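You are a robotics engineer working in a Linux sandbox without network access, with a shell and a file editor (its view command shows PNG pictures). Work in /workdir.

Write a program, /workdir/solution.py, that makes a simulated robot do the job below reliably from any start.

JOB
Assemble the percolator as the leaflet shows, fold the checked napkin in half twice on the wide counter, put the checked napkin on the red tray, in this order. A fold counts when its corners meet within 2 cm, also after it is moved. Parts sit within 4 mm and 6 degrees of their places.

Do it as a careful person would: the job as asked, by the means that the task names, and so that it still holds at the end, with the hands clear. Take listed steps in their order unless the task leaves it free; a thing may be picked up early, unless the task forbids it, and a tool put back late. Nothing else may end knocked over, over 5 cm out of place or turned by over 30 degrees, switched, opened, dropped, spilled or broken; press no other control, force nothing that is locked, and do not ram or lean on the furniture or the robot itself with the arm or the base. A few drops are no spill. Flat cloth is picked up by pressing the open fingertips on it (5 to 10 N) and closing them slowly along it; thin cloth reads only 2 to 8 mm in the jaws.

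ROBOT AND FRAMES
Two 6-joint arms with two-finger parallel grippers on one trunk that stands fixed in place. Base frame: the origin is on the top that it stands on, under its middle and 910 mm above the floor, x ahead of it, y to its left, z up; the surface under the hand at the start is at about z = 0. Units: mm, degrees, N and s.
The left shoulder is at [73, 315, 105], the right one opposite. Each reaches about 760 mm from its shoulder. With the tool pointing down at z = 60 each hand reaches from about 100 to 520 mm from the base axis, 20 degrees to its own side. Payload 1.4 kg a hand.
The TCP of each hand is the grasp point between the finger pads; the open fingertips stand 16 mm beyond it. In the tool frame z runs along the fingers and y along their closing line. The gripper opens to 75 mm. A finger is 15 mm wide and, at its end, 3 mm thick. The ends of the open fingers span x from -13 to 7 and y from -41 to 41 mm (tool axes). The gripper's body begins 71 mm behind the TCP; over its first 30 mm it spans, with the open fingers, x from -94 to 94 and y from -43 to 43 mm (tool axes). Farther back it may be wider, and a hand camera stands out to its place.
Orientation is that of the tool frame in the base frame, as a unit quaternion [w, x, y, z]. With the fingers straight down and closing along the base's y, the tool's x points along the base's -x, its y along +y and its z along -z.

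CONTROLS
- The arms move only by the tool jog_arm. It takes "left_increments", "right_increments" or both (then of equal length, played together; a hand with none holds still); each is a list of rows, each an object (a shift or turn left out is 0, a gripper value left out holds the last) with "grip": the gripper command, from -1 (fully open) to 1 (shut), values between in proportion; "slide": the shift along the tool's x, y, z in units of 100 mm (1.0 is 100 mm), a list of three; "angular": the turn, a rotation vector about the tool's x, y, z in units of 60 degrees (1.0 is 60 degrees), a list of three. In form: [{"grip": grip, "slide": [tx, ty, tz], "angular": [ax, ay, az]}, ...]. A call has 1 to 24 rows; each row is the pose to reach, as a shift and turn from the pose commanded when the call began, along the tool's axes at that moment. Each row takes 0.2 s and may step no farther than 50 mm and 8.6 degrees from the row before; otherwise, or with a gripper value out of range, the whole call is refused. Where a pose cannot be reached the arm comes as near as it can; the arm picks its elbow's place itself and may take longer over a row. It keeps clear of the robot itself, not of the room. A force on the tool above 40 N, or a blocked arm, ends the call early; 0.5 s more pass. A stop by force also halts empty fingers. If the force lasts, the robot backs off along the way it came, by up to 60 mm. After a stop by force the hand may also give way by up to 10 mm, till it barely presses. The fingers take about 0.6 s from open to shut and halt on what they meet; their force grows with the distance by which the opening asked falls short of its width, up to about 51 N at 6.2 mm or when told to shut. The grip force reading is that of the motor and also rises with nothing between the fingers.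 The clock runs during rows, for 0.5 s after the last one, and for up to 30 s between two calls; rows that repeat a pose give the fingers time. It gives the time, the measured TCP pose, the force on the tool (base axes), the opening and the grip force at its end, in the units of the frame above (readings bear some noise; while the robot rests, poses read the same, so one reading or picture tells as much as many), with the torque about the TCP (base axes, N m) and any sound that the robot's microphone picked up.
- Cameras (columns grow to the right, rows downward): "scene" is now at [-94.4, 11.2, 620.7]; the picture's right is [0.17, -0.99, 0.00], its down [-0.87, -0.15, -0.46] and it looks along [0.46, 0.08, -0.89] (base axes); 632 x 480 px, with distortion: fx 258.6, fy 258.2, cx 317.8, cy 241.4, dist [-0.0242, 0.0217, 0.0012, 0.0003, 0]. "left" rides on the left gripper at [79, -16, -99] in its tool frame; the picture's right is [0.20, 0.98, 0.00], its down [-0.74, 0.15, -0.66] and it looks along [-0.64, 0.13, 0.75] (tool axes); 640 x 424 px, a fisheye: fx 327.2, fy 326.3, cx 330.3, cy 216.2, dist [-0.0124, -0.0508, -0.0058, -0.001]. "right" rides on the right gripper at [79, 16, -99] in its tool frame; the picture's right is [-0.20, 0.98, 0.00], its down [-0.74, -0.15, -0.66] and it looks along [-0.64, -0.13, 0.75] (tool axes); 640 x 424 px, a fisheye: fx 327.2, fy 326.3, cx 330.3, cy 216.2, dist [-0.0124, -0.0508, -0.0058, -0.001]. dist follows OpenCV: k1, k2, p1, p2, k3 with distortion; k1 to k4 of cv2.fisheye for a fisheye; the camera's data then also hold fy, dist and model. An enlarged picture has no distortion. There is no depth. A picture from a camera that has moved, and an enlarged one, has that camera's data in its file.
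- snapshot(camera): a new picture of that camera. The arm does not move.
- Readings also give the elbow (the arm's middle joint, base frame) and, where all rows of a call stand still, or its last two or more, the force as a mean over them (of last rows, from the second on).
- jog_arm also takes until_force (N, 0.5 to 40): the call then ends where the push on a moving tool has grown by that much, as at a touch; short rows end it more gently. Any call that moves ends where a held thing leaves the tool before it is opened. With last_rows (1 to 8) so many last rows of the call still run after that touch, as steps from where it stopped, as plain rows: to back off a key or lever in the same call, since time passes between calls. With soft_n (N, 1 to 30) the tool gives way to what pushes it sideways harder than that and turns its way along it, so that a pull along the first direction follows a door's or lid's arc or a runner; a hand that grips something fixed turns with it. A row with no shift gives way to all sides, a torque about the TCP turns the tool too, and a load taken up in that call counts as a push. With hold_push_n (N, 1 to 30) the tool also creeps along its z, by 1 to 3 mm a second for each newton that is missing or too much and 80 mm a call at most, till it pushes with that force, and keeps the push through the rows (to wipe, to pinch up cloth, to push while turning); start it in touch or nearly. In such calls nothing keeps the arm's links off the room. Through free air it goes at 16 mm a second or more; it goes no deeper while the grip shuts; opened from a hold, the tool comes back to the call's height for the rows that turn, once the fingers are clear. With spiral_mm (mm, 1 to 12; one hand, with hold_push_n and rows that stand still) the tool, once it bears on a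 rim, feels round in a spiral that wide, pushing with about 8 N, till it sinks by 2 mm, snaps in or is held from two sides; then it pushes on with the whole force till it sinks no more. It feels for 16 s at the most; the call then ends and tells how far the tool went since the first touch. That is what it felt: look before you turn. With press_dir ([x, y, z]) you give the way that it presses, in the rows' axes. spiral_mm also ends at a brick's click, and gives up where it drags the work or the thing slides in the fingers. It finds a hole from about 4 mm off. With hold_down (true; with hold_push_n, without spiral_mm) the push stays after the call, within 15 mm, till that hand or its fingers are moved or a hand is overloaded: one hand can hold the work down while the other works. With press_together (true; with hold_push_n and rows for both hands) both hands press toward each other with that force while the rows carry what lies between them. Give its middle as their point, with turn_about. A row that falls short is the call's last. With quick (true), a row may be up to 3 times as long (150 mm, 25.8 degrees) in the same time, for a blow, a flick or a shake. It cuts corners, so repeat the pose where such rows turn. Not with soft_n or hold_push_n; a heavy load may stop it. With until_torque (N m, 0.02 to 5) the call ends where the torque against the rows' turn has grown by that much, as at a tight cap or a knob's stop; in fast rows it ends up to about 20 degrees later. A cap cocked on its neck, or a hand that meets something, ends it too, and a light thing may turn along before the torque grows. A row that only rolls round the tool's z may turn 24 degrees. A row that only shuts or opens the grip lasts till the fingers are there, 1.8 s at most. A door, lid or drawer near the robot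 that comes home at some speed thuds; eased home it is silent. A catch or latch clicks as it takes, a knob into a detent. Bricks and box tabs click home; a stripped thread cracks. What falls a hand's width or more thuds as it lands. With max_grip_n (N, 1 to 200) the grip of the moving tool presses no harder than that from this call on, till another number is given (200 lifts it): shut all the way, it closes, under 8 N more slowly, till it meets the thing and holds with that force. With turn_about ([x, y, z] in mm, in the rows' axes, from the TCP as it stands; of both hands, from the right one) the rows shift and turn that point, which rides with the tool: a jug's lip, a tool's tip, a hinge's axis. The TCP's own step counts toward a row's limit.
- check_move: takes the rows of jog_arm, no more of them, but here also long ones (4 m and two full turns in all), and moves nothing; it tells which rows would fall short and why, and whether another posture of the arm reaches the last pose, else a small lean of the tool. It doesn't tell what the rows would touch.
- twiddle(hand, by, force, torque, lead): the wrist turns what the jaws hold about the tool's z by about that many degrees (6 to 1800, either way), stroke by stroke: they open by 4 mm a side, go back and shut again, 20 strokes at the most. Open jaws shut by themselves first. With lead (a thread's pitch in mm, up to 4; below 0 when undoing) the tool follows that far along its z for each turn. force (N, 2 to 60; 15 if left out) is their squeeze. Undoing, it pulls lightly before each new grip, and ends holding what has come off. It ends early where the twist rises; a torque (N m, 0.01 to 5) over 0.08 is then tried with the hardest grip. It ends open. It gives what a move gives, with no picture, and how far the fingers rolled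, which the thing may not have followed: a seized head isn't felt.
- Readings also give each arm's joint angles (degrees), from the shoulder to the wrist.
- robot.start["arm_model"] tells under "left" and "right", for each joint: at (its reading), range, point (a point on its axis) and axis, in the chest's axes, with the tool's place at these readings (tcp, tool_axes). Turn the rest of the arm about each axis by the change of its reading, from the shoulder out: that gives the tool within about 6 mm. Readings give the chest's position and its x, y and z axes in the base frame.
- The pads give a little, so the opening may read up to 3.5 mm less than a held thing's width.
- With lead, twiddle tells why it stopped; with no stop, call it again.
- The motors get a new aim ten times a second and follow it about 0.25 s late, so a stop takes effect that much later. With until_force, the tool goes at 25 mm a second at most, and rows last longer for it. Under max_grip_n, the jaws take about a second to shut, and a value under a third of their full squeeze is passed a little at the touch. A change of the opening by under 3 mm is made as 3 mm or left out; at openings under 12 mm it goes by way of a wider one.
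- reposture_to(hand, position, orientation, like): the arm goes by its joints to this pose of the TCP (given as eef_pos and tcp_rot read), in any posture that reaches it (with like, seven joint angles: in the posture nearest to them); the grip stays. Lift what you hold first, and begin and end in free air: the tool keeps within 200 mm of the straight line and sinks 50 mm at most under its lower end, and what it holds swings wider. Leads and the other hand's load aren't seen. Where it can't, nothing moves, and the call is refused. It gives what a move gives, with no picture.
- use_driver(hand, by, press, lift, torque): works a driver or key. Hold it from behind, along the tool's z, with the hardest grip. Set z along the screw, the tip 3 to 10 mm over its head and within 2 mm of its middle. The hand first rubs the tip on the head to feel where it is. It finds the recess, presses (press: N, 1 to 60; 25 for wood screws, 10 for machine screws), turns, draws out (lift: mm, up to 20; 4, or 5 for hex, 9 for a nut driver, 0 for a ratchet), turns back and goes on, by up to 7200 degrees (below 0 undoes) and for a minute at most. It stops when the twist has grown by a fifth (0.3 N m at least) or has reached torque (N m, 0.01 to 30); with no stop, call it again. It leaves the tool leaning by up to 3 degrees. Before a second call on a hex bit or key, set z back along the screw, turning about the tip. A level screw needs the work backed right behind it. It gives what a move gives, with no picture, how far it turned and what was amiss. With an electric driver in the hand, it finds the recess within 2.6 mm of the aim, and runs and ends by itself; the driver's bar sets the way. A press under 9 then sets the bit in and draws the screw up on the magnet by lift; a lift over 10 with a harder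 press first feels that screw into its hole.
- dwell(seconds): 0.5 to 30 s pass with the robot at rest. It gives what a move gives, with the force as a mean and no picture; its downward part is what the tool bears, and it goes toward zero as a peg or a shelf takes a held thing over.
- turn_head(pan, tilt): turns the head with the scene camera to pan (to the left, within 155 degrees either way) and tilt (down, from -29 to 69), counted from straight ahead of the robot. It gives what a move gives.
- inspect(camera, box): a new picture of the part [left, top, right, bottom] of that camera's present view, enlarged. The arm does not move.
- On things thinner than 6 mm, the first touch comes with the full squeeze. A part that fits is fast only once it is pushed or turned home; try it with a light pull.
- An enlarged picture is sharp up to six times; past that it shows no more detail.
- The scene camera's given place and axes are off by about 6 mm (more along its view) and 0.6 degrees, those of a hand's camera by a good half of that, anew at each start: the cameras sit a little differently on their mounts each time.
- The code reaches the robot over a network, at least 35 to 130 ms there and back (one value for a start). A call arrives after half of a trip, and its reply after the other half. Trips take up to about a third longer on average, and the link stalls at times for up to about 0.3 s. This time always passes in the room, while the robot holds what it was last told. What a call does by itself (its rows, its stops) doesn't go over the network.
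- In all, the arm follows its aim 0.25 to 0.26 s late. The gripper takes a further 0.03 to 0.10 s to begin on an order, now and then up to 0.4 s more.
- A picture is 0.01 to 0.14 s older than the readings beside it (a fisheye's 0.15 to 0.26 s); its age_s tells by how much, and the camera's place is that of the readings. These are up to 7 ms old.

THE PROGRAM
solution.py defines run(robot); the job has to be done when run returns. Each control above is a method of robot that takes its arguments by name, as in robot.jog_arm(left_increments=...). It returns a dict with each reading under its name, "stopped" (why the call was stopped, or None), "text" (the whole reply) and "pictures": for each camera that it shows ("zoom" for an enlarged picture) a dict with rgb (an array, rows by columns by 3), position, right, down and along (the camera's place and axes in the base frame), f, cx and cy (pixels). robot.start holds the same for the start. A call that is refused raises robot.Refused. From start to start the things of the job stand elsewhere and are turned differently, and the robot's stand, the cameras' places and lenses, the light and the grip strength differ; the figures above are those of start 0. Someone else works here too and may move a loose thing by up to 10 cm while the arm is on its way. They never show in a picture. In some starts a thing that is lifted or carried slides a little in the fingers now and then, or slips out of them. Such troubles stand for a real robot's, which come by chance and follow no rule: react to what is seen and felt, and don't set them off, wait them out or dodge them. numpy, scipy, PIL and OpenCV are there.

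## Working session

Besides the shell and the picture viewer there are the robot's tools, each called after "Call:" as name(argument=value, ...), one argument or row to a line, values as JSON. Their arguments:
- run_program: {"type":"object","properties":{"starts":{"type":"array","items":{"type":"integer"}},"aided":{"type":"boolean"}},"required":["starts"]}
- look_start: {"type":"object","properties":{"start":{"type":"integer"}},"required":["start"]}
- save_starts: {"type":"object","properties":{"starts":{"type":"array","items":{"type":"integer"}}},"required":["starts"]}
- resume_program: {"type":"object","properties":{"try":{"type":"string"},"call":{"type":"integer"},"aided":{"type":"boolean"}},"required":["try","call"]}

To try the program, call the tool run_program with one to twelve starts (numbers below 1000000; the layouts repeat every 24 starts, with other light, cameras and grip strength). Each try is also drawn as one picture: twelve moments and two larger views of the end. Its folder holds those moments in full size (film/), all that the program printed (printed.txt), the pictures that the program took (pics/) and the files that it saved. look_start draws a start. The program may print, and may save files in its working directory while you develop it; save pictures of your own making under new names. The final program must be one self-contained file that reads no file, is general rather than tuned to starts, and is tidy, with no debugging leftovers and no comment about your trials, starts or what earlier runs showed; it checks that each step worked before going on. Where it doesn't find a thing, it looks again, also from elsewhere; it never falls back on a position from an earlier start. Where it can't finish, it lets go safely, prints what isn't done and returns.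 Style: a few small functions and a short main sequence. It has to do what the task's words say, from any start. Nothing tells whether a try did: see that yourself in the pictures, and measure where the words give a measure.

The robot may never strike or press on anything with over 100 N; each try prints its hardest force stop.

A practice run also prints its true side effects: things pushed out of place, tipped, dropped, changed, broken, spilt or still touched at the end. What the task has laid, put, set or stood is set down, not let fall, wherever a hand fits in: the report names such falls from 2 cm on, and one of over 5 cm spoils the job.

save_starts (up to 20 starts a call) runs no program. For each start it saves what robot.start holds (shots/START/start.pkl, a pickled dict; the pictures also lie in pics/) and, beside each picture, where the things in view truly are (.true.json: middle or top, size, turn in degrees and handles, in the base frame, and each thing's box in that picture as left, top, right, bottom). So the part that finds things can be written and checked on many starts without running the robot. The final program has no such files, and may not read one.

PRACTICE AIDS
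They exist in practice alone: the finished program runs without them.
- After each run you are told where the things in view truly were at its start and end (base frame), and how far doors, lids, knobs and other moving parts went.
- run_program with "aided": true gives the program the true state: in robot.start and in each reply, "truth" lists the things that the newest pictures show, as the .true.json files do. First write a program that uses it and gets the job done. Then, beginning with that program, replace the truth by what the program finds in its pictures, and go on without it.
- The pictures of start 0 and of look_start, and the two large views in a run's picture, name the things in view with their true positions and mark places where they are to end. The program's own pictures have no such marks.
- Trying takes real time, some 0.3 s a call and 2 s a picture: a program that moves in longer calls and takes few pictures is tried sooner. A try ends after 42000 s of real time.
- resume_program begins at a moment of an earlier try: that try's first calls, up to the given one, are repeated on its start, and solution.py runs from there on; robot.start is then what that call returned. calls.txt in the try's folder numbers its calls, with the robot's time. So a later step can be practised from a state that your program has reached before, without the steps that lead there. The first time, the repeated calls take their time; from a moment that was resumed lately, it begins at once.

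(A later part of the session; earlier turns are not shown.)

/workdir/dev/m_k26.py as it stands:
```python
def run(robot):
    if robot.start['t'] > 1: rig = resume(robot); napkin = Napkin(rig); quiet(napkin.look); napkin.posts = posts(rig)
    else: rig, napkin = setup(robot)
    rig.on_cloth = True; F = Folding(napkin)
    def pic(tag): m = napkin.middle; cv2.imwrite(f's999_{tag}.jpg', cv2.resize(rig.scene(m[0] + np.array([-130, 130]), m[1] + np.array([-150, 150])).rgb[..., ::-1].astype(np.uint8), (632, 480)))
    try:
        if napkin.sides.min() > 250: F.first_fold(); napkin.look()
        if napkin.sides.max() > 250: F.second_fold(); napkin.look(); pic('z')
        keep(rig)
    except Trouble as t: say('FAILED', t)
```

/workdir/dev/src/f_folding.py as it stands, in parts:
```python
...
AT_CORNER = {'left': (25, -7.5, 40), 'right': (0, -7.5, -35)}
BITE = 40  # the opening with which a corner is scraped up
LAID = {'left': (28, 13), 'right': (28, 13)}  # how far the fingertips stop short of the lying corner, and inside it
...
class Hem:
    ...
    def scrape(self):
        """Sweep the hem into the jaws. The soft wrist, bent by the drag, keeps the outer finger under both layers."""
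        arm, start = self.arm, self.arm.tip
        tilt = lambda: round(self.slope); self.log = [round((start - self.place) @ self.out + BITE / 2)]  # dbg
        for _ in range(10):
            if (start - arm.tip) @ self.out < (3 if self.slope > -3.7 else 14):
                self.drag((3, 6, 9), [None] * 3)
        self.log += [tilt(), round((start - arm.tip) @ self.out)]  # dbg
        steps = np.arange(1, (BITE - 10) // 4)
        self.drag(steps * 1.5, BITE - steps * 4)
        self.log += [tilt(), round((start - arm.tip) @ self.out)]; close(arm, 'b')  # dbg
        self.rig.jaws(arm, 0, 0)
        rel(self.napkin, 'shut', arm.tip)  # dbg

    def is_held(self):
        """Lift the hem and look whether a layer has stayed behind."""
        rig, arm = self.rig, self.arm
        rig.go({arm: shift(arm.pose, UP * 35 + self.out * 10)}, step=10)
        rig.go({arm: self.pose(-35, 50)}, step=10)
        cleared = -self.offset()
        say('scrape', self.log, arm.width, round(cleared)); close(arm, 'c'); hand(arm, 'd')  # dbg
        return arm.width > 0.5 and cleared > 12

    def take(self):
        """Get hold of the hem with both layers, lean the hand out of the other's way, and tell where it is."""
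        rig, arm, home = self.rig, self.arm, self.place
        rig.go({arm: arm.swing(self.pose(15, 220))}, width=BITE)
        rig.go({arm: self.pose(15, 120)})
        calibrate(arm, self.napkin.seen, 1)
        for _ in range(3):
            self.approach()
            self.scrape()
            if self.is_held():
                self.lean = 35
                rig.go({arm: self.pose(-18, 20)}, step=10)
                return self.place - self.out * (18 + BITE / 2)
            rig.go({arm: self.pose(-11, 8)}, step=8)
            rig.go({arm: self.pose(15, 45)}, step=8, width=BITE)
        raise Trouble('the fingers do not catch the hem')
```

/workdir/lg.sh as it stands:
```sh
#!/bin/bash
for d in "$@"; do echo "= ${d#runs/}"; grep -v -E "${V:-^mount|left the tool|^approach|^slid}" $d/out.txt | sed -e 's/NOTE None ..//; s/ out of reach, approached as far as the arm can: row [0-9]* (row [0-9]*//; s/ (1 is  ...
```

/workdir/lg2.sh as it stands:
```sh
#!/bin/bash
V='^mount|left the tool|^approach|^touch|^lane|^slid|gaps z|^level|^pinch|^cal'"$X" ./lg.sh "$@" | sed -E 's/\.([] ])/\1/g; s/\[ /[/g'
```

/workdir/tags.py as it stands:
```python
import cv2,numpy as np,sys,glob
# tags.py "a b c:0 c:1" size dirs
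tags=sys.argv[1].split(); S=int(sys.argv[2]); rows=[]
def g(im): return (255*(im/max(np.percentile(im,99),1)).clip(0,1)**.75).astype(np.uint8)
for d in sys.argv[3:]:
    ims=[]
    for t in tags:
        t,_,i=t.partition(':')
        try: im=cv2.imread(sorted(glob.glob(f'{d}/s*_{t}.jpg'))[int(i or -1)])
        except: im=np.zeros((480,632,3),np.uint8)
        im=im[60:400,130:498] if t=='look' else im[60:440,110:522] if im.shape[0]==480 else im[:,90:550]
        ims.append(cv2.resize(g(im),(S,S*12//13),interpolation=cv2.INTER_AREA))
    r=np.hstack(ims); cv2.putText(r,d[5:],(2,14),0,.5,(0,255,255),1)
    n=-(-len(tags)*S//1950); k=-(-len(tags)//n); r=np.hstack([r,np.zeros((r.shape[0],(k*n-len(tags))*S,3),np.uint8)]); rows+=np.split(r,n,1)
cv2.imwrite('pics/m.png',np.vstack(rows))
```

View /workdir/pics/m.png

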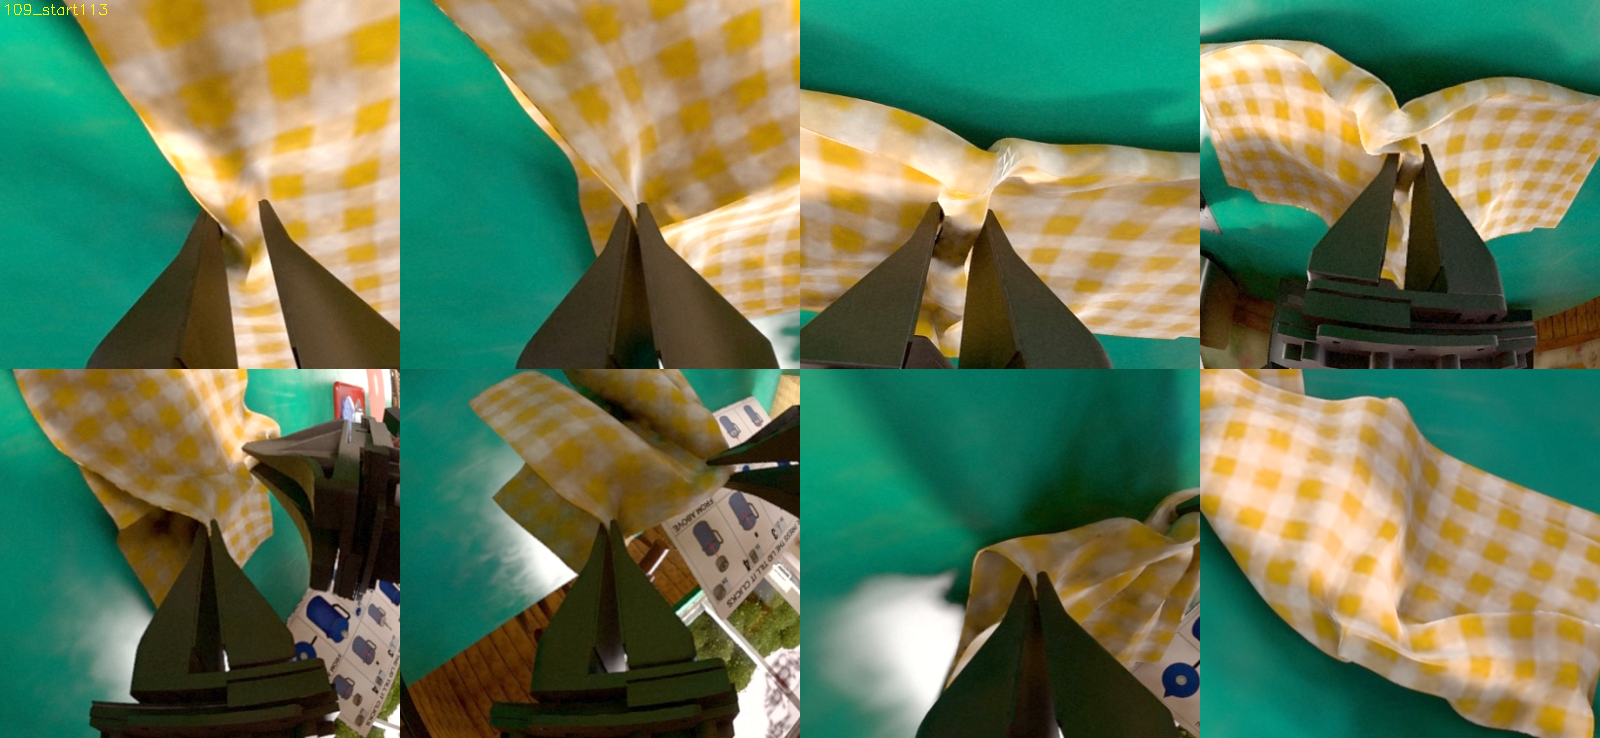

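```bash
cd /workdir && sed -i 's/^BITE = 40/BITE = 60/; s/self.drag(steps \* 1.5, BITE/self.drag(steps * 1.0, BITE/; s/self.pose(-18, 20)/self.pose(-20, 25)/; s/(18 + BITE/(20 + BITE/; s/self.pose(-35, 50)/self.pose(-30, 50)/' dev/src/f_folding.py && python3 dev/build.py dev/m_k26.py; grep -h '^scrape' runs/10[0-6]*/out.txt | awk 'NF>8' | cut -c1-90 | head -24
```

```text
1560 lines
scrape [7, -3, 10, -4, 28] 1.70 -48 [[7,-11,11],[13,-10,5]]
scrape [5, -3, 4, -5, 24] 1.80 -44 [[-8,2,15],[2,2,9]]
scrape [5, -3, 4, -4, 20] 1.90 -48 [[7,-2,14],[17,-2,16]]
scrape [5, -3, 10, -4, 29] 2.30 -53 [[3,7,9],[11,8,4]]
scrape [6, -3, 11, -4, 28] 1.60 19 [[-13,-39,51],[-4,2,16]]
scrape [7, -2, 6, -3, 19] 2.00 50 [[-6,2,6],[-1,3,13]]
scrape [7, -3, 4, -5, 23] 1.00 24 [[-2,-28,59],[3,1,11]]
scrape [4, -3, 8, -4, 23] 2.10 45 [[0,-1,17],[4,1,-8]]
scrape [7, -2, 11, -3, 26] 1.60 52 [[-7,2,13],[-2,2,10]]
scrape [6, -2, 11, -4, 27] 1.60 20 [[-2,-36,53],[6,4,3]]
scrape [8, -2, 6, -3, 20] 2.00 39 [[7,3,7],[15,4,-10]]
scrape [7, -2, 8, -3, 28] 0.00 20 [[-2,-39,52],[-21,-42,54]]
scrape [8, -2, 6, -4, 23] 1.50 38 [[21,0,5],[3,0,0]]
scrape [6, -2, 10, -4, 30] 1.70 51 [[19,1,11],[25,2,6]]
scrape [7, -2, 7, -2, 20] 1.60 3 [[-34,-73,50],[12,-15,14]]
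scrape [6, -2, 7, -2, 18] 0.40 11 [[4,-44,55],[13,3,10]]
scrape [6, -2, 9, -2, 20] 2.00 36 [[3,1,9],[14,2,4]]
scrape [7, -1, 4, -3, 22] 1.50 50 [[-51,-46,56],[4,1,0]]
scrape [5, -2, 8, -3, 22] 1.50 49 [[19,-1,14],[30,-1,8]]
scrape [7, -2, 6, -2, 18] 1.60 60 [[6,7,11],[-37,-3,3]]
scrape [5, -2, 7, -3, 19] 1.60 50 [[-2,3,17],[7,3,12]]
scrape [5, -2, 8, -3, 21] 1.70 51 [[18,1,12],[23,2,7]]
```

Call:
resume_program(
  try="103_start113",
  call=122,
  aided=true,
)

```text
start 113: the program ran to its end; ended at 256 s after 57 calls; force stops 0; side effects: none; picture: runs/110_start113/film.png
truly, at the start (base frame, mm): percolator middle [354.0, 130.0, 58.0], turned -171.0 degrees; pump stem middle [406.0, 272.0, 56.0], turned -91.0 degrees; coil spring middle [351.0, 337.0, 12.0], turned -91.0 degrees; coffee strainer middle [414.0, 398.0, 22.0], turned -91.0 degrees; spreader disc middle [282.0, 400.0, 10.0], turned -91.0 degrees; percolator lid middle [288.0, 276.0, 24.0], turned -91.0 degrees; checked napkin middle [415.0, -180.0, 0.0], its own corners [[209.0, -39.0, 1.0], [275.0, -375.0, 1.0], [612.0, -316.0, 1.0], [545.0, 21.0, 1.0]], 100% lying open; wide counter top [400.0, 70.0, 0.0], turned -90.0 degrees; red tray top [347.0, 333.0, 4.0], turned -91.0 degrees; red tray middle [347.0, 333.0, 6.0], turned -91.0 degrees; microwave door middle [481.0, -493.0, 144.0], turned to 0.0 degrees (shut 0.0, open 100.0); microwave time dial middle [236.0, -468.0, 149.0], turned to 0.0 degrees (shut 0.0, open 330.0); microwave stop button middle [258.0, -477.0, 47.0], slid to -0.0 (shut 0.0, open 2.0); microwave start button middle [214.0, -477.0, 47.0], slid to -0.0 (shut 0.0, open 2.0); percolator leaflet middle [708.0, 161.0, 133.0], turned -84.0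 degrees; microwave turntable middle [472.0, -663.0, 49.0], turned to 0.0 degrees (shut 0.0, open 90.0)
truly, at the end (base frame, mm): percolator middle [354.0, 130.0, 58.0], turned -171.0 degrees; pump stem middle [406.0, 272.0, 56.0], turned -91.0 degrees; coil spring middle [351.0, 337.0, 12.0], turned -91.0 degrees; coffee strainer middle [414.0, 398.0, 22.0], turned -91.0 degrees; spreader disc middle [282.0, 400.0, 10.0], turned -91.0 degrees; percolator lid middle [288.0, 276.0, 24.0], turned -91.0 degrees; checked napkin middle [363.0, -171.0, 12.0], its own corners [[488.0, -69.0, 1.0], [386.0, -204.0, 1.0], [376.0, -312.0, 1.0], [370.0, -239.0, 1.0]], 30% lying open; wide counter top [400.0, 70.0, 0.0], turned -90.0 degrees; red tray top [347.0, 333.0, 4.0], turned -91.0 degrees; microwave time dial middle [236.0, -468.0, 149.0], turned to 0.0 degrees (shut 0.0, open 330.0); microwave door middle [481.0, -493.0, 144.0], turned to 0.0 degrees (shut 0.0, open 100.0); microwave stop button middle [258.0, -477.0, 47.0], slid to -0.0 (shut 0.0, open 2.0); microwave start button middle [214.0, -477.0, 47.0], slid to -0.0 (shut 0.0, open 2.0); red tray middle [347.0, 333.0, 6.0], turned -91.0 degrees; glass dish middle [425.0, -678.0, 296.0], turned 180.0 degrees
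truly, parts that move: microwave door turns from 0 (shut) to 100 (open) degrees: 0 at the start, 0 to 0 on the way, 0 at the end; microwave time dial turns from 0 (shut) to 330 (open) degrees: 0 at the start, 0 to 0 on the way, 0 at the end; microwave stop button slides from 0 (shut) to 2 (open) mm: -0 at the start, -0 to -0 on the way, -0 at the end; microwave start button slides from 0 (shut) to 2 (open) mm: -0 at the start, -0 to -0 on the way, -0 at the end; microwave turntable turns from 0 (shut) to 90 (open) degrees: 0 at the start, 0 to 0 on the way, 0 at the end; toaster cancel button slides from 0 (shut) to 2 (open) mm: -0 at the start, -0 to -0 on the way, -0 at the end
```

```bash
cd /workdir && ./lg2.sh runs/110*; python3 tags.py "b c o t:0 t:1 h q z" 400 runs/110*
```

```text
= 110_start113
shut [[5,-4,0],[20,-5,1],[337,-6,0],[344,-3,1]] [177 42 2] # 23
scrape [5, -2, 5, -4, 22] 8.40 17
held [[6,-5,0],[61,-4,0],[336,-7,0],[310,-21,0]] [179 44 29] # 29
tent 150-119 181-192 z 37 66 # 47
hung [[10,183,-184],[-69,18,-184],[-9,-39,-142],[32,-1,-85]] 188
laid [405 -206] [[83,134],[-19,2],[-29,-106],[-35,-32]] [280 -137 16] [276 -228 12]
look [395 -171] -26 [93 276] gaps 169 108 38 73 [[38,-102],[-33,-204]] z 41 # 56
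```

```bash
cd /workdir; python3 tags.py "a:0 b:0 c:0" 430 runs/108* runs/110*
```

```text
(no output)
```

View /workdir/pics/m.png

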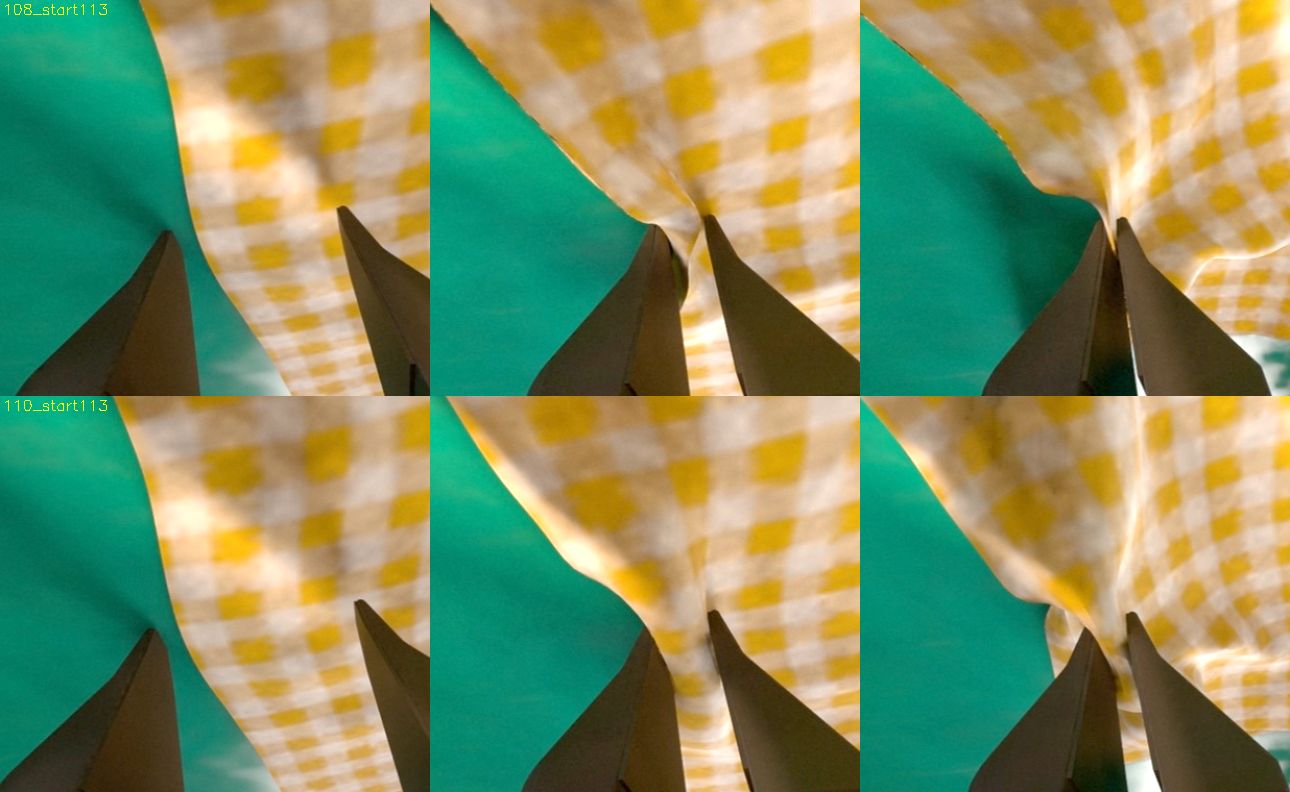

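```bash
cd /workdir && for d in runs/070* runs/077*; do echo "= $d"; grep -E '^(look|tent|hung|laid|pinch|FAILED|stances)' $d/out.txt | grep -v 'gaps z' | cut -c1-130; done; ls runs/075* runs/076* -d; ls runs/077_start90 | head -40
```

```text
= runs/070_start41
stances [ 0. -1. 0.] [-10. -1. 0.] -1.72
pinch 1.90 1.90
tent 151-144 148-145 z 22 37 # 47
look [ 332. -175.] -5 [177. 337.] gaps 21 13 [[12,-5],[20,-6]] z 17 # 55
look [ 321. -184.] 6 [330. 164.] gaps 19 11 [[4,11],[6,18]] z 17 # 96
stances [25. -1. 0.] [25. -1. 0.] 26.09
pinch 1.80 2.20
tent 164-156 143-153 z 33 46 # 122
hung [[10,-27,-159],[13,19,-147],[39,103,-176],[-70,108,-176]] 181
laid [ 422. -188.] [[10,-78],[10,-38],[46,56],[-66,60]] [ 279. -111. 20.] [ 283. -243. 15.]
look [ 352. -153.] 3 [153. 198.] gaps 36 143 159 108 129 115 [[-4,-79],[3,-43],[57,50],[-56,72]] z 45 # 131
= runs/070_start51
stances [ 0. -1. 0.] [ 0. -1. 0.] 23.61
pinch 1.80 2.00
tent 152-137 147-138 z 38 37 # 43
look [ 325. -185.] -5 [177. 340.] gaps 17 19 [[18,-6],[16,-8]] z 18 # 51
look [ 324. -191.] 6 [336. 164.] gaps 17 17 [[9,15],[9,15]] z 18 # 92
stances [25. -1. 0.] [20. -1. 0.] 29.38
pinch 1.80 1.80
tent 179-149 157-145 z 43 44 # 119
hung [[45,-46,-151],[37,-18,-146],[-19,182,-184],[-120,124,-184]] 175
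laid [ 410. -171.] [[32,-103],[20,-71],[34,130],[-86,43]] [ 273. -126. 26.] [ 286. -242. 17.]
look [ 353. -167.] 10 [170. 204.] gaps 34 193 161 153 [[-5,33],[-138,-65]] z 49 # 128
= runs/070_start53
stances [ 5. -1. 0.] [-15. -1. 0.] 18.70
pinch 1.60 2.00
tent 146-143 145-149 z 38 38 # 45
look [ 334. -197.] -6 [179. 342.] gaps 15 9 [[9,-2],[14,-3]] z 20 # 53
look [ 321. -204.] 7 [340. 166.] gaps 15 9 [[3,9],[4,15]] z 20 # 85
stances [25. -1. 0.] [20. -1. 0.] 21.05
pinch 2.40 2.00
tent 145-146 134-149 z 29 49 # 115
hung [[-6,-9,-161],[20,34,-138],[21,37,-155],[-6,5,-160]] 185
laid [ 426. -250.] [[-6,-23],[-6,12],[8,14],[2,-2]] [ 276. -141. 24.] [ 284. -260. 19.]
look [ 349. -181.] -11 [173. 163.] gaps 35 39 22 12 15 17 [[-5,-23],[-4,11],[7,14],[1,-2]] z 43 # 124
= runs/077_start75
stances [ 0. -1. 0.] [ 0. -1. 0.] 16.12
pinch 2.00 2.00
tent 162-126 158-126 z 38 38 # 39
look [ 324. -180.] -1 [182. 335.] gaps 22 26 [[-25,-7],[-21,-8]] z 17 # 47
look [ 322. -191.] 3 [333. 169.] gaps 22 27 [[8,-25],[7,-21]] z 17 # 90
stances [25. -1. 0.] [15. -1. 0.] 15.48
pinch 2.40 1.60
tent 139-148 139-158 z 31 47 # 122
hung [[-16,37,-173],[62,74,-100],[44,60,-113],[11,-6,-158]] 185
laid [ 421. -210.] [[16,2],[-20,29],[-11,5],[14,-36]] [ 277. -109. 24.] [ 283. -259. 17.]
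look [ 341. -181.] 3 [163. 154.] gaps 45 27 38 22 71 49 [[17,2],[-21,27],[-10,7],[13,-36]] z 48 # 131
= runs/077_start77
stances [ 5. -1. 0.] [-15. -1. 0.] 16.96
pinch 2.30 1.70
tent 158-132 156-139 z 33 39 # 44
look [ 324. -195.] -3 [188. 339.] gaps 27 28 [[-27,-7],[-26,-8]] z 18 # 52
look [ 322. -207.] 6 [335. 171.] gaps 27 27 [[5,-27],[6,-26]] z 18 # 90
stances [30. -1. 0.] [10. -1. 0.] 20.01
pinch 4.30 1.70
tent 137-150 140-155 z 15 36 # 125
hung [[-44,53,-176],[19,68,-130],[26,10,-149],[-16,-5,-157]] 186
laid [ 420. -254.] [[2,20],[-18,29],[10,-20],[8,-30]] [ 277. -121. 22.] [ 282. -276. 14.]
look [ 351. -194.] -3 [164. 178.] gaps 20 41 50 56 63 9 [[1,20],[-17,29],[8,-20],[7,-29]] z 42 # 134
= runs/077_start89
stances [ 0. -1. 0.] [-10. -1. 0.] 7.32
pinch 1.90 1.90
tent 166-126 161-129 z 29 40 # 49
look [ 320. -188.] -3 [189. 342.] gaps 25 28 [[-28,-4],[-24,-8]] z 17 # 57
look [ 320. -192.] 5 [340. 174.] gaps 24 28 [[3,-28],[6,-24]] z 17 # 93
stances [20. -1. 0.] [15. -1. 0.] 30.06
pinch 2.00 1.90
tent 148-148 157-160 z 34 46 # 119
hung [[-14,40,-166],[16,77,-143],[19,39,-146],[2,15,-160]] 187
laid [ 431. -226.] [[-5,-2],[4,32],[-1,-6],[1,-24]] [ 278. -114. 21.] [ 283. -265. 18.]
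look [ 341. -167.] 5 [163. 189.] gaps 33 6 22 37 54 17 [[-3,-1],[8,30],[-2,-6],[-2,-23]] z 19 # 128
= runs/077_start90
stances [10. -1. 0.] [-20. -1. 0.] 19.14
pinch 1.90 1.90
tent 156-135 156-135 z 33 36 # 43
look [ 324. -228.] -2 [186. 340.] gaps 19 30 [[-30,-4],[-19,-4]] z 17 # 51
look [ 322. -244.] 5 [331. 173.] gaps 19 29 [[2,-29],[2,-19]] z 18 # 84
stances [25. -1. 0.] [15. -1. 0.] 18.90
pinch 3.40 1.90
tent 131-152 140-166 z 18 38 # 114
hung [[-23,39,-170],[11,42,-149],[14,8,-150],[-7,6,-160]] 177
laid [ 426. -278.] [[-4,14],[4,20],[0,-18],[0,-16]] [ 278. -154. 21.] [ 283. -311. 14.]
look [ 350. -212.] 8 [156. 182.] gaps 7 33 30 37 34 3 [[-1,15],[5,18],[-3,-18],[-1,-15]] z 35 # 123
runs/075_start29
runs/076_start53
calls.txt
f001_pot.jpg
film
film.png
out.txt
pics
printed.txt
s004_look.jpg
s013_look.jpg
s036_o.jpg
s037_o.jpg
s041_t.jpg
s042_t.jpg
s047_q.jpg
s051_look.jpg
s084_look.jpg
s109_o.jpg
s110_o.jpg
s112_t.jpg
s113_t.jpg
s116_h.jpg
s119_q.jpg
s123_look.jpg
solution.py
```

```bash
cd /workdir; for d in runs/075* runs/076*; do echo "= $d"; grep -v -E '^(mount|touch|cal|level|NOTE)' $d/out.txt | cut -c1-120; done; for d in runs/103_start{1,113,14,2,7} runs/104_start{2,7} runs/105* runs/106*; do echo "= $d"; grep -E -A1 '^(down)' $d/out.txt | grep -v NOTE | cut -c1-120;  grep -E '^(lay|len|D )' $d/out.txt | cut -c1-130; done
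```

```text
= runs/075_start29
p Bn Bf Tf Tn [186 161 165 171] w 43.80 2.00 z 25 36 # 28
t Bn Bf Tf Tn [168 175 148 148] w 1.70 2.00 z 47 54 # 40
h Bn Bf Tf Tn [211 210 144 158] w 1.70 2.30 z 183 181 # 43
q Bn Bf Tf Tn [136 223 150 150] w 1.70 2.30 z 19 16 # 45
look [ 356. -222.] -9 [161. 184.] gaps 91 101 82 126 108 21 [[-34,-42],[56,-50],[-12,57],[-10,36]] z 31 # 49
= runs/076_start53
p Bn Bf Tf Tn [145 204 201 146] w 44.00 1.60 z 30 39 # 22
t Bn Bf Tf Tn [132 212 209 139] w 0.00 1.60 z 48 47 # 33
h Bn Bf Tf Tn [226 255 183 195] w 0.00 1.60 z 179 187 # 36
q Bn Bf Tf Tn [159 258 171 175] w 0.00 1.60 z 15 15 # 38
look [ 399. -130.] -31 [148. 148.] gaps 13 110 88 103 77 109 [[29,-34],[18,-28],[9,75],[-56,-12]] z 50 # 42
= runs/103_start1
down [[182,1,22],[176,0,15],[171,-16,0],[180,-17,1]] [174 8 15] # 219
look [ 351. -214.] 8 [164. 165.] gaps 16 7 10 9 18 12 [[-6,-2],[10,0],[1,0],[-4,1]] z 37 # 223
lay 9 [ 1. -1.] [-0. 2.]
lay 9 [ 0. -0.] [-1. 0.]
= runs/103_start113
down [[189,42,10],[199,22,22],[190,14,-1],[195,17,1]] [187 41 19] # 209
look [ 315. -167.] 7 [174. 173.] gaps 16 8 9 7 22 15 [[-3,3],[10,-4],[4,-1],[-11,2]] z 23 # 213
lay 11 [2. 9.] [ 3. -1.]
lay 11 [1. 6.] [ 1. -2.]
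= runs/103_start14
down [[191,15,12],[192,8,13],[193,-10,0],[202,-4,1]] [191 16 14] # 262
look [ 347. -241.] 5 [172. 169.] gaps 19 10 6 10 23 14 [[-4,4],[10,-8],[1,-4],[-7,8]] z 26 # 266
lay 16 [1. 3.] [ 0. -2.]
lay 17 [ 0. -1.] [-0. -1.]
= runs/103_start2
down [[191,11,14],[198,-2,25],[188,-8,-1],[196,-9,0]] [184 14 16] # 225
look [ 310. -263.] 13 [182. 166.] gaps 35 28 14 8 45 38 [[-12,7],[22,-2],[14,-3],[-24,-2]] z 27 # 229
lay 4 [5. 0.] [-17. -5.]
lay 12 [4. 2.] [-7. -2.]
= runs/103_start7
down [[183,9,21],[181,1,23],[179,-13,0],[186,-12,1]] [178 9 16] # 303
look [ 320. -146.] 14 [144. 165.] gaps 33 31 17 6 40 40 [[-3,15],[1,-17],[-5,-16],[7,18]] z 35 # 307
lay 11 [10. 3.] [-21. -15.]
lay 23 [ 1. -3.] [-3. -5.]
= runs/104_start2
= runs/104_start7
D 229 211 L 343 331 off 1 5 z 150 147
lay 1 [12. 1.] [-16. -6.]
lay 11 [ 4. -1.]
= runs/105_start2
down [[157,71,8],[155,61,9],[154,23,0],[164,22,2]] [154 68 16] # 76
look [ 349. -169.] 25 [182. 166.] gaps 33 31 4 9 36 33 [[5,14],[0,-18],[-8,-14],[3,18]] z 28 # 80
D 231 217 L 350 333 off 0 3 z 149 154
lay 2[[10,3],[-25,-5]] 15[[10,3]] 19[[-3,10]] 19[[1,7]]
len 179 161 108
= runs/106_start7
down [[159,28,19],[157,21,20],[162,0,0],[168,1,1]] [153 28 14] # 76
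look [ 336. -150.] 26 [145. 164.] gaps 67 71 29 5 42 45 [[41,7],[-24,-9],[-29,-6],[13,8]] z 26 # 80
D 219 224 L 332 328 off 0 -1 z 146 150
lay 9[[9,3],[-23,0]] 20[[1,-1],[-4,-4]] 22[[-1,-1],[-3,-2]] 23[[4,-1],[-1,-2]]
len 149 120 94
```

```bash
cd /workdir && python3 tags.py "t:0 t:2 t:3 g:0 g:1 z" 260 runs/103_start{1,2,7} runs/105* runs/106*
```

```text
(no output)
```

View /workdir/pics/m.png

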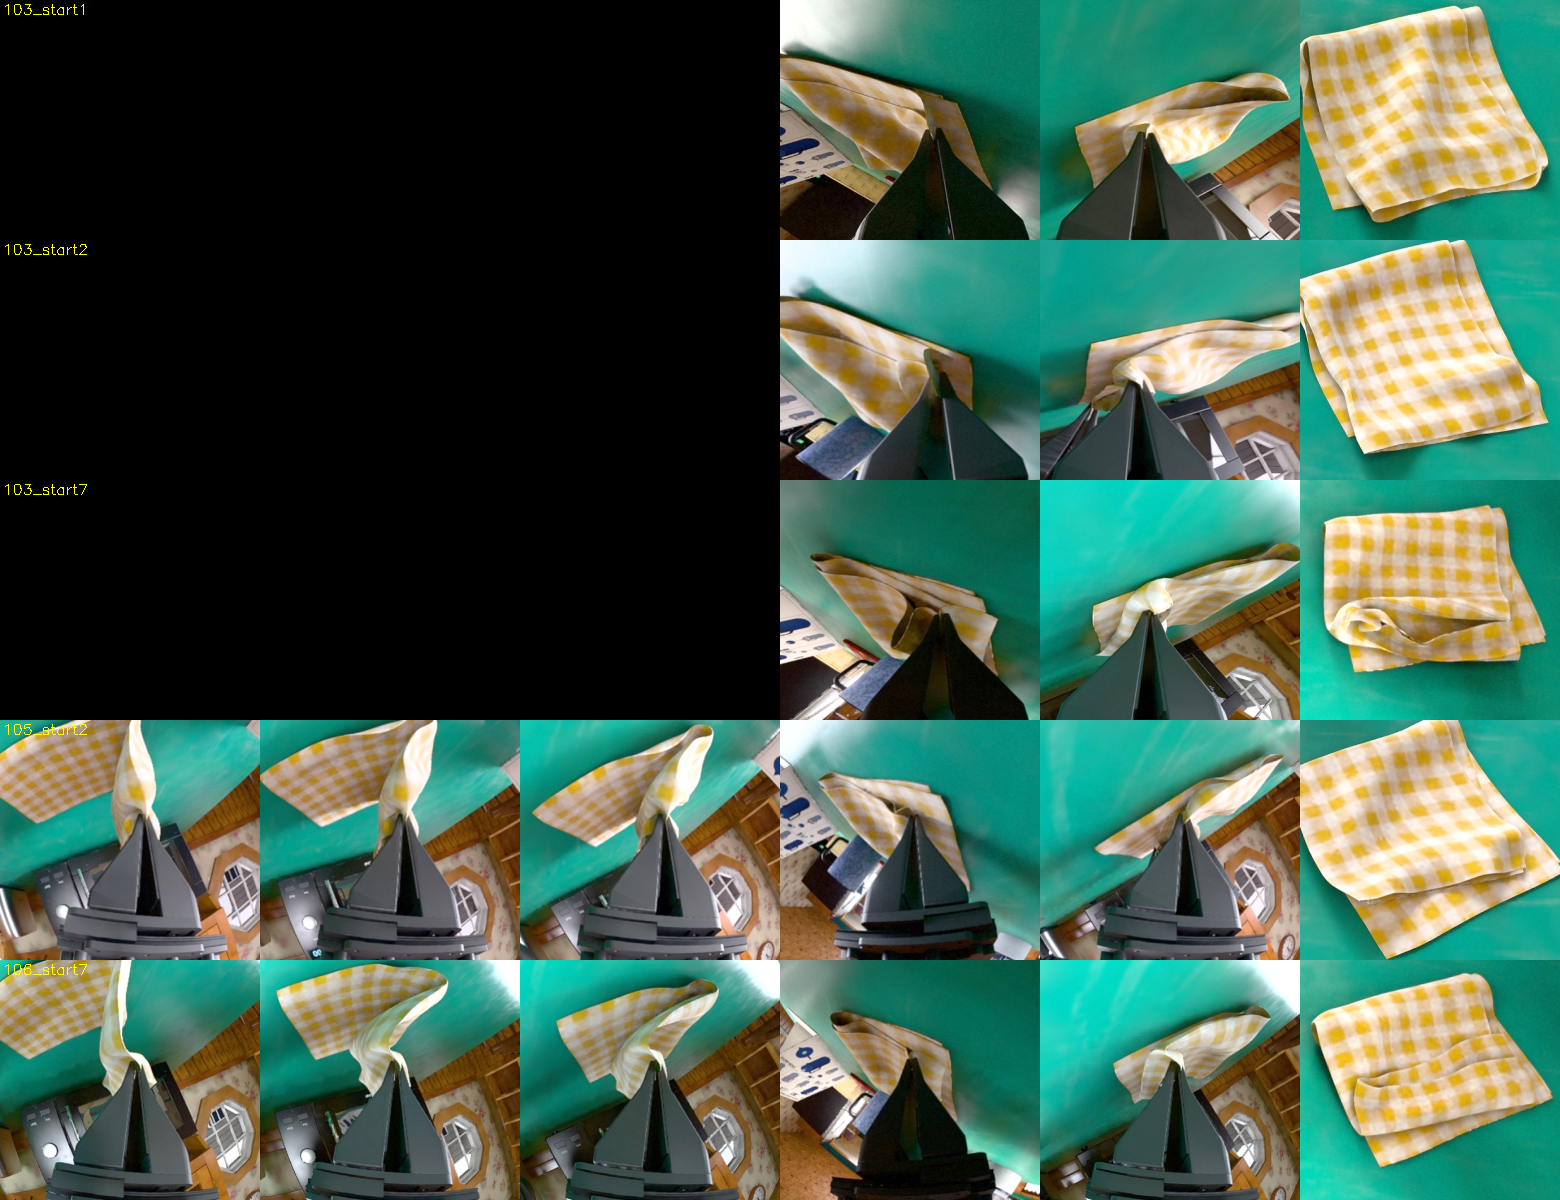

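```bash
cd /workdir; cp dev/src/f_folding.py dev/f_hem.py; cp dev/src_ctx14a/f_folding.py dev/src/f_folding.py; for d in runs/103_start* runs/104_start{2,7} runs/105* runs/106*; do echo "$d $(grep '^scrape' $d/out.txt | cut -c8- | tr -d ' ' | tr '\n' ' ' | cut -c1-220)"; done; python3 - <<'E'
import cv2,glob,numpy as np
ims=[]
for d in sorted(glob.glob('runs/103_start*')):
    col=[]
    for t in 'bc':
        im=cv2.imread(sorted(glob.glob(d+f'/s*_{t}.jpg'))[0])[130:380,190:440]; im=(255*(im/np.percentile(im,99)).clip(0,1)**.7).astype(np.uint8); col.append(cv2.resize(im,(300,300)))
    c=np.vstack(col); cv2.putText(c,d[9:],(2,14),0,.5,(0,255,255),1); ims.append(c)
cv2.imwrite('pics/m.png',np.hstack(ims))
E
```

```text
runs/103_start1 [6,-3,11,-4,28]1.6019[[-13,-39,51],[-4,2,16]] [7,-2,6,-3,19]2.0050[[-6,2,6],[-1,3,13]] [5,-4,3,-5,22]2.0045 
runs/103_start113 [7,-3,4,-5,23]1.0024[[-2,-28,59],[3,1,11]] [4,-3,8,-4,23]2.1045[[0,-1,17],[4,1,-8]] [5,-2,3,-5,31]1.8048 
runs/103_start14 [7,-2,11,-3,26]1.6052[[-7,2,13],[-2,2,10]] [4,-4,3,-7,32]1.6044 
runs/103_start2 [6,-2,11,-4,27]1.6020[[-2,-36,53],[6,4,3]] [8,-2,6,-3,20]2.0039[[7,3,7],[15,4,-10]] [1,-6,4,-6,18]2.0037 
runs/103_start23 [7,-2,8,-3,28]0.0020[[-2,-39,52],[-21,-42,54]] [8,-2,6,-4,23]1.5038[[21,0,5],[3,0,0]] [5,-3,3,-5,21]1.9047 
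runs/103_start7 [6,-2,10,-4,30]1.7051[[19,1,11],[25,2,6]] [6,-2,3,-5,40]0.0017 [6,-3,4,-4,28]1.5029 
runs/104_start2 [6,-2,7,-2,18]0.4011[[4,-44,55],[13,3,10]] [6,-2,9,-2,20]2.0036[[3,1,9],[14,2,4]] [2,-7,4,-6,2]0.006 [4,-7,5,-5,2]0.00-2 [5,-5,4,-4,9]0.00-10 [2,-3,6,-4,17]0.00-1 
runs/104_start7 [5,-2,8,-3,22]1.5049[[19,-1,14],[30,-1,8]] [4,-3,3,-5,26]0.8031 [5,-2,6,-5,34]1.9035 
runs/105_start2 [5,-2,7,-3,19]1.6050[[-2,3,17],[7,3,12]] [4,-3,12,-6,41]1.6043 
runs/106_start7 [5,-2,8,-3,21]1.7051[[18,1,12],[23,2,7]] [4,-2,4,-5,36]2.1041 
```

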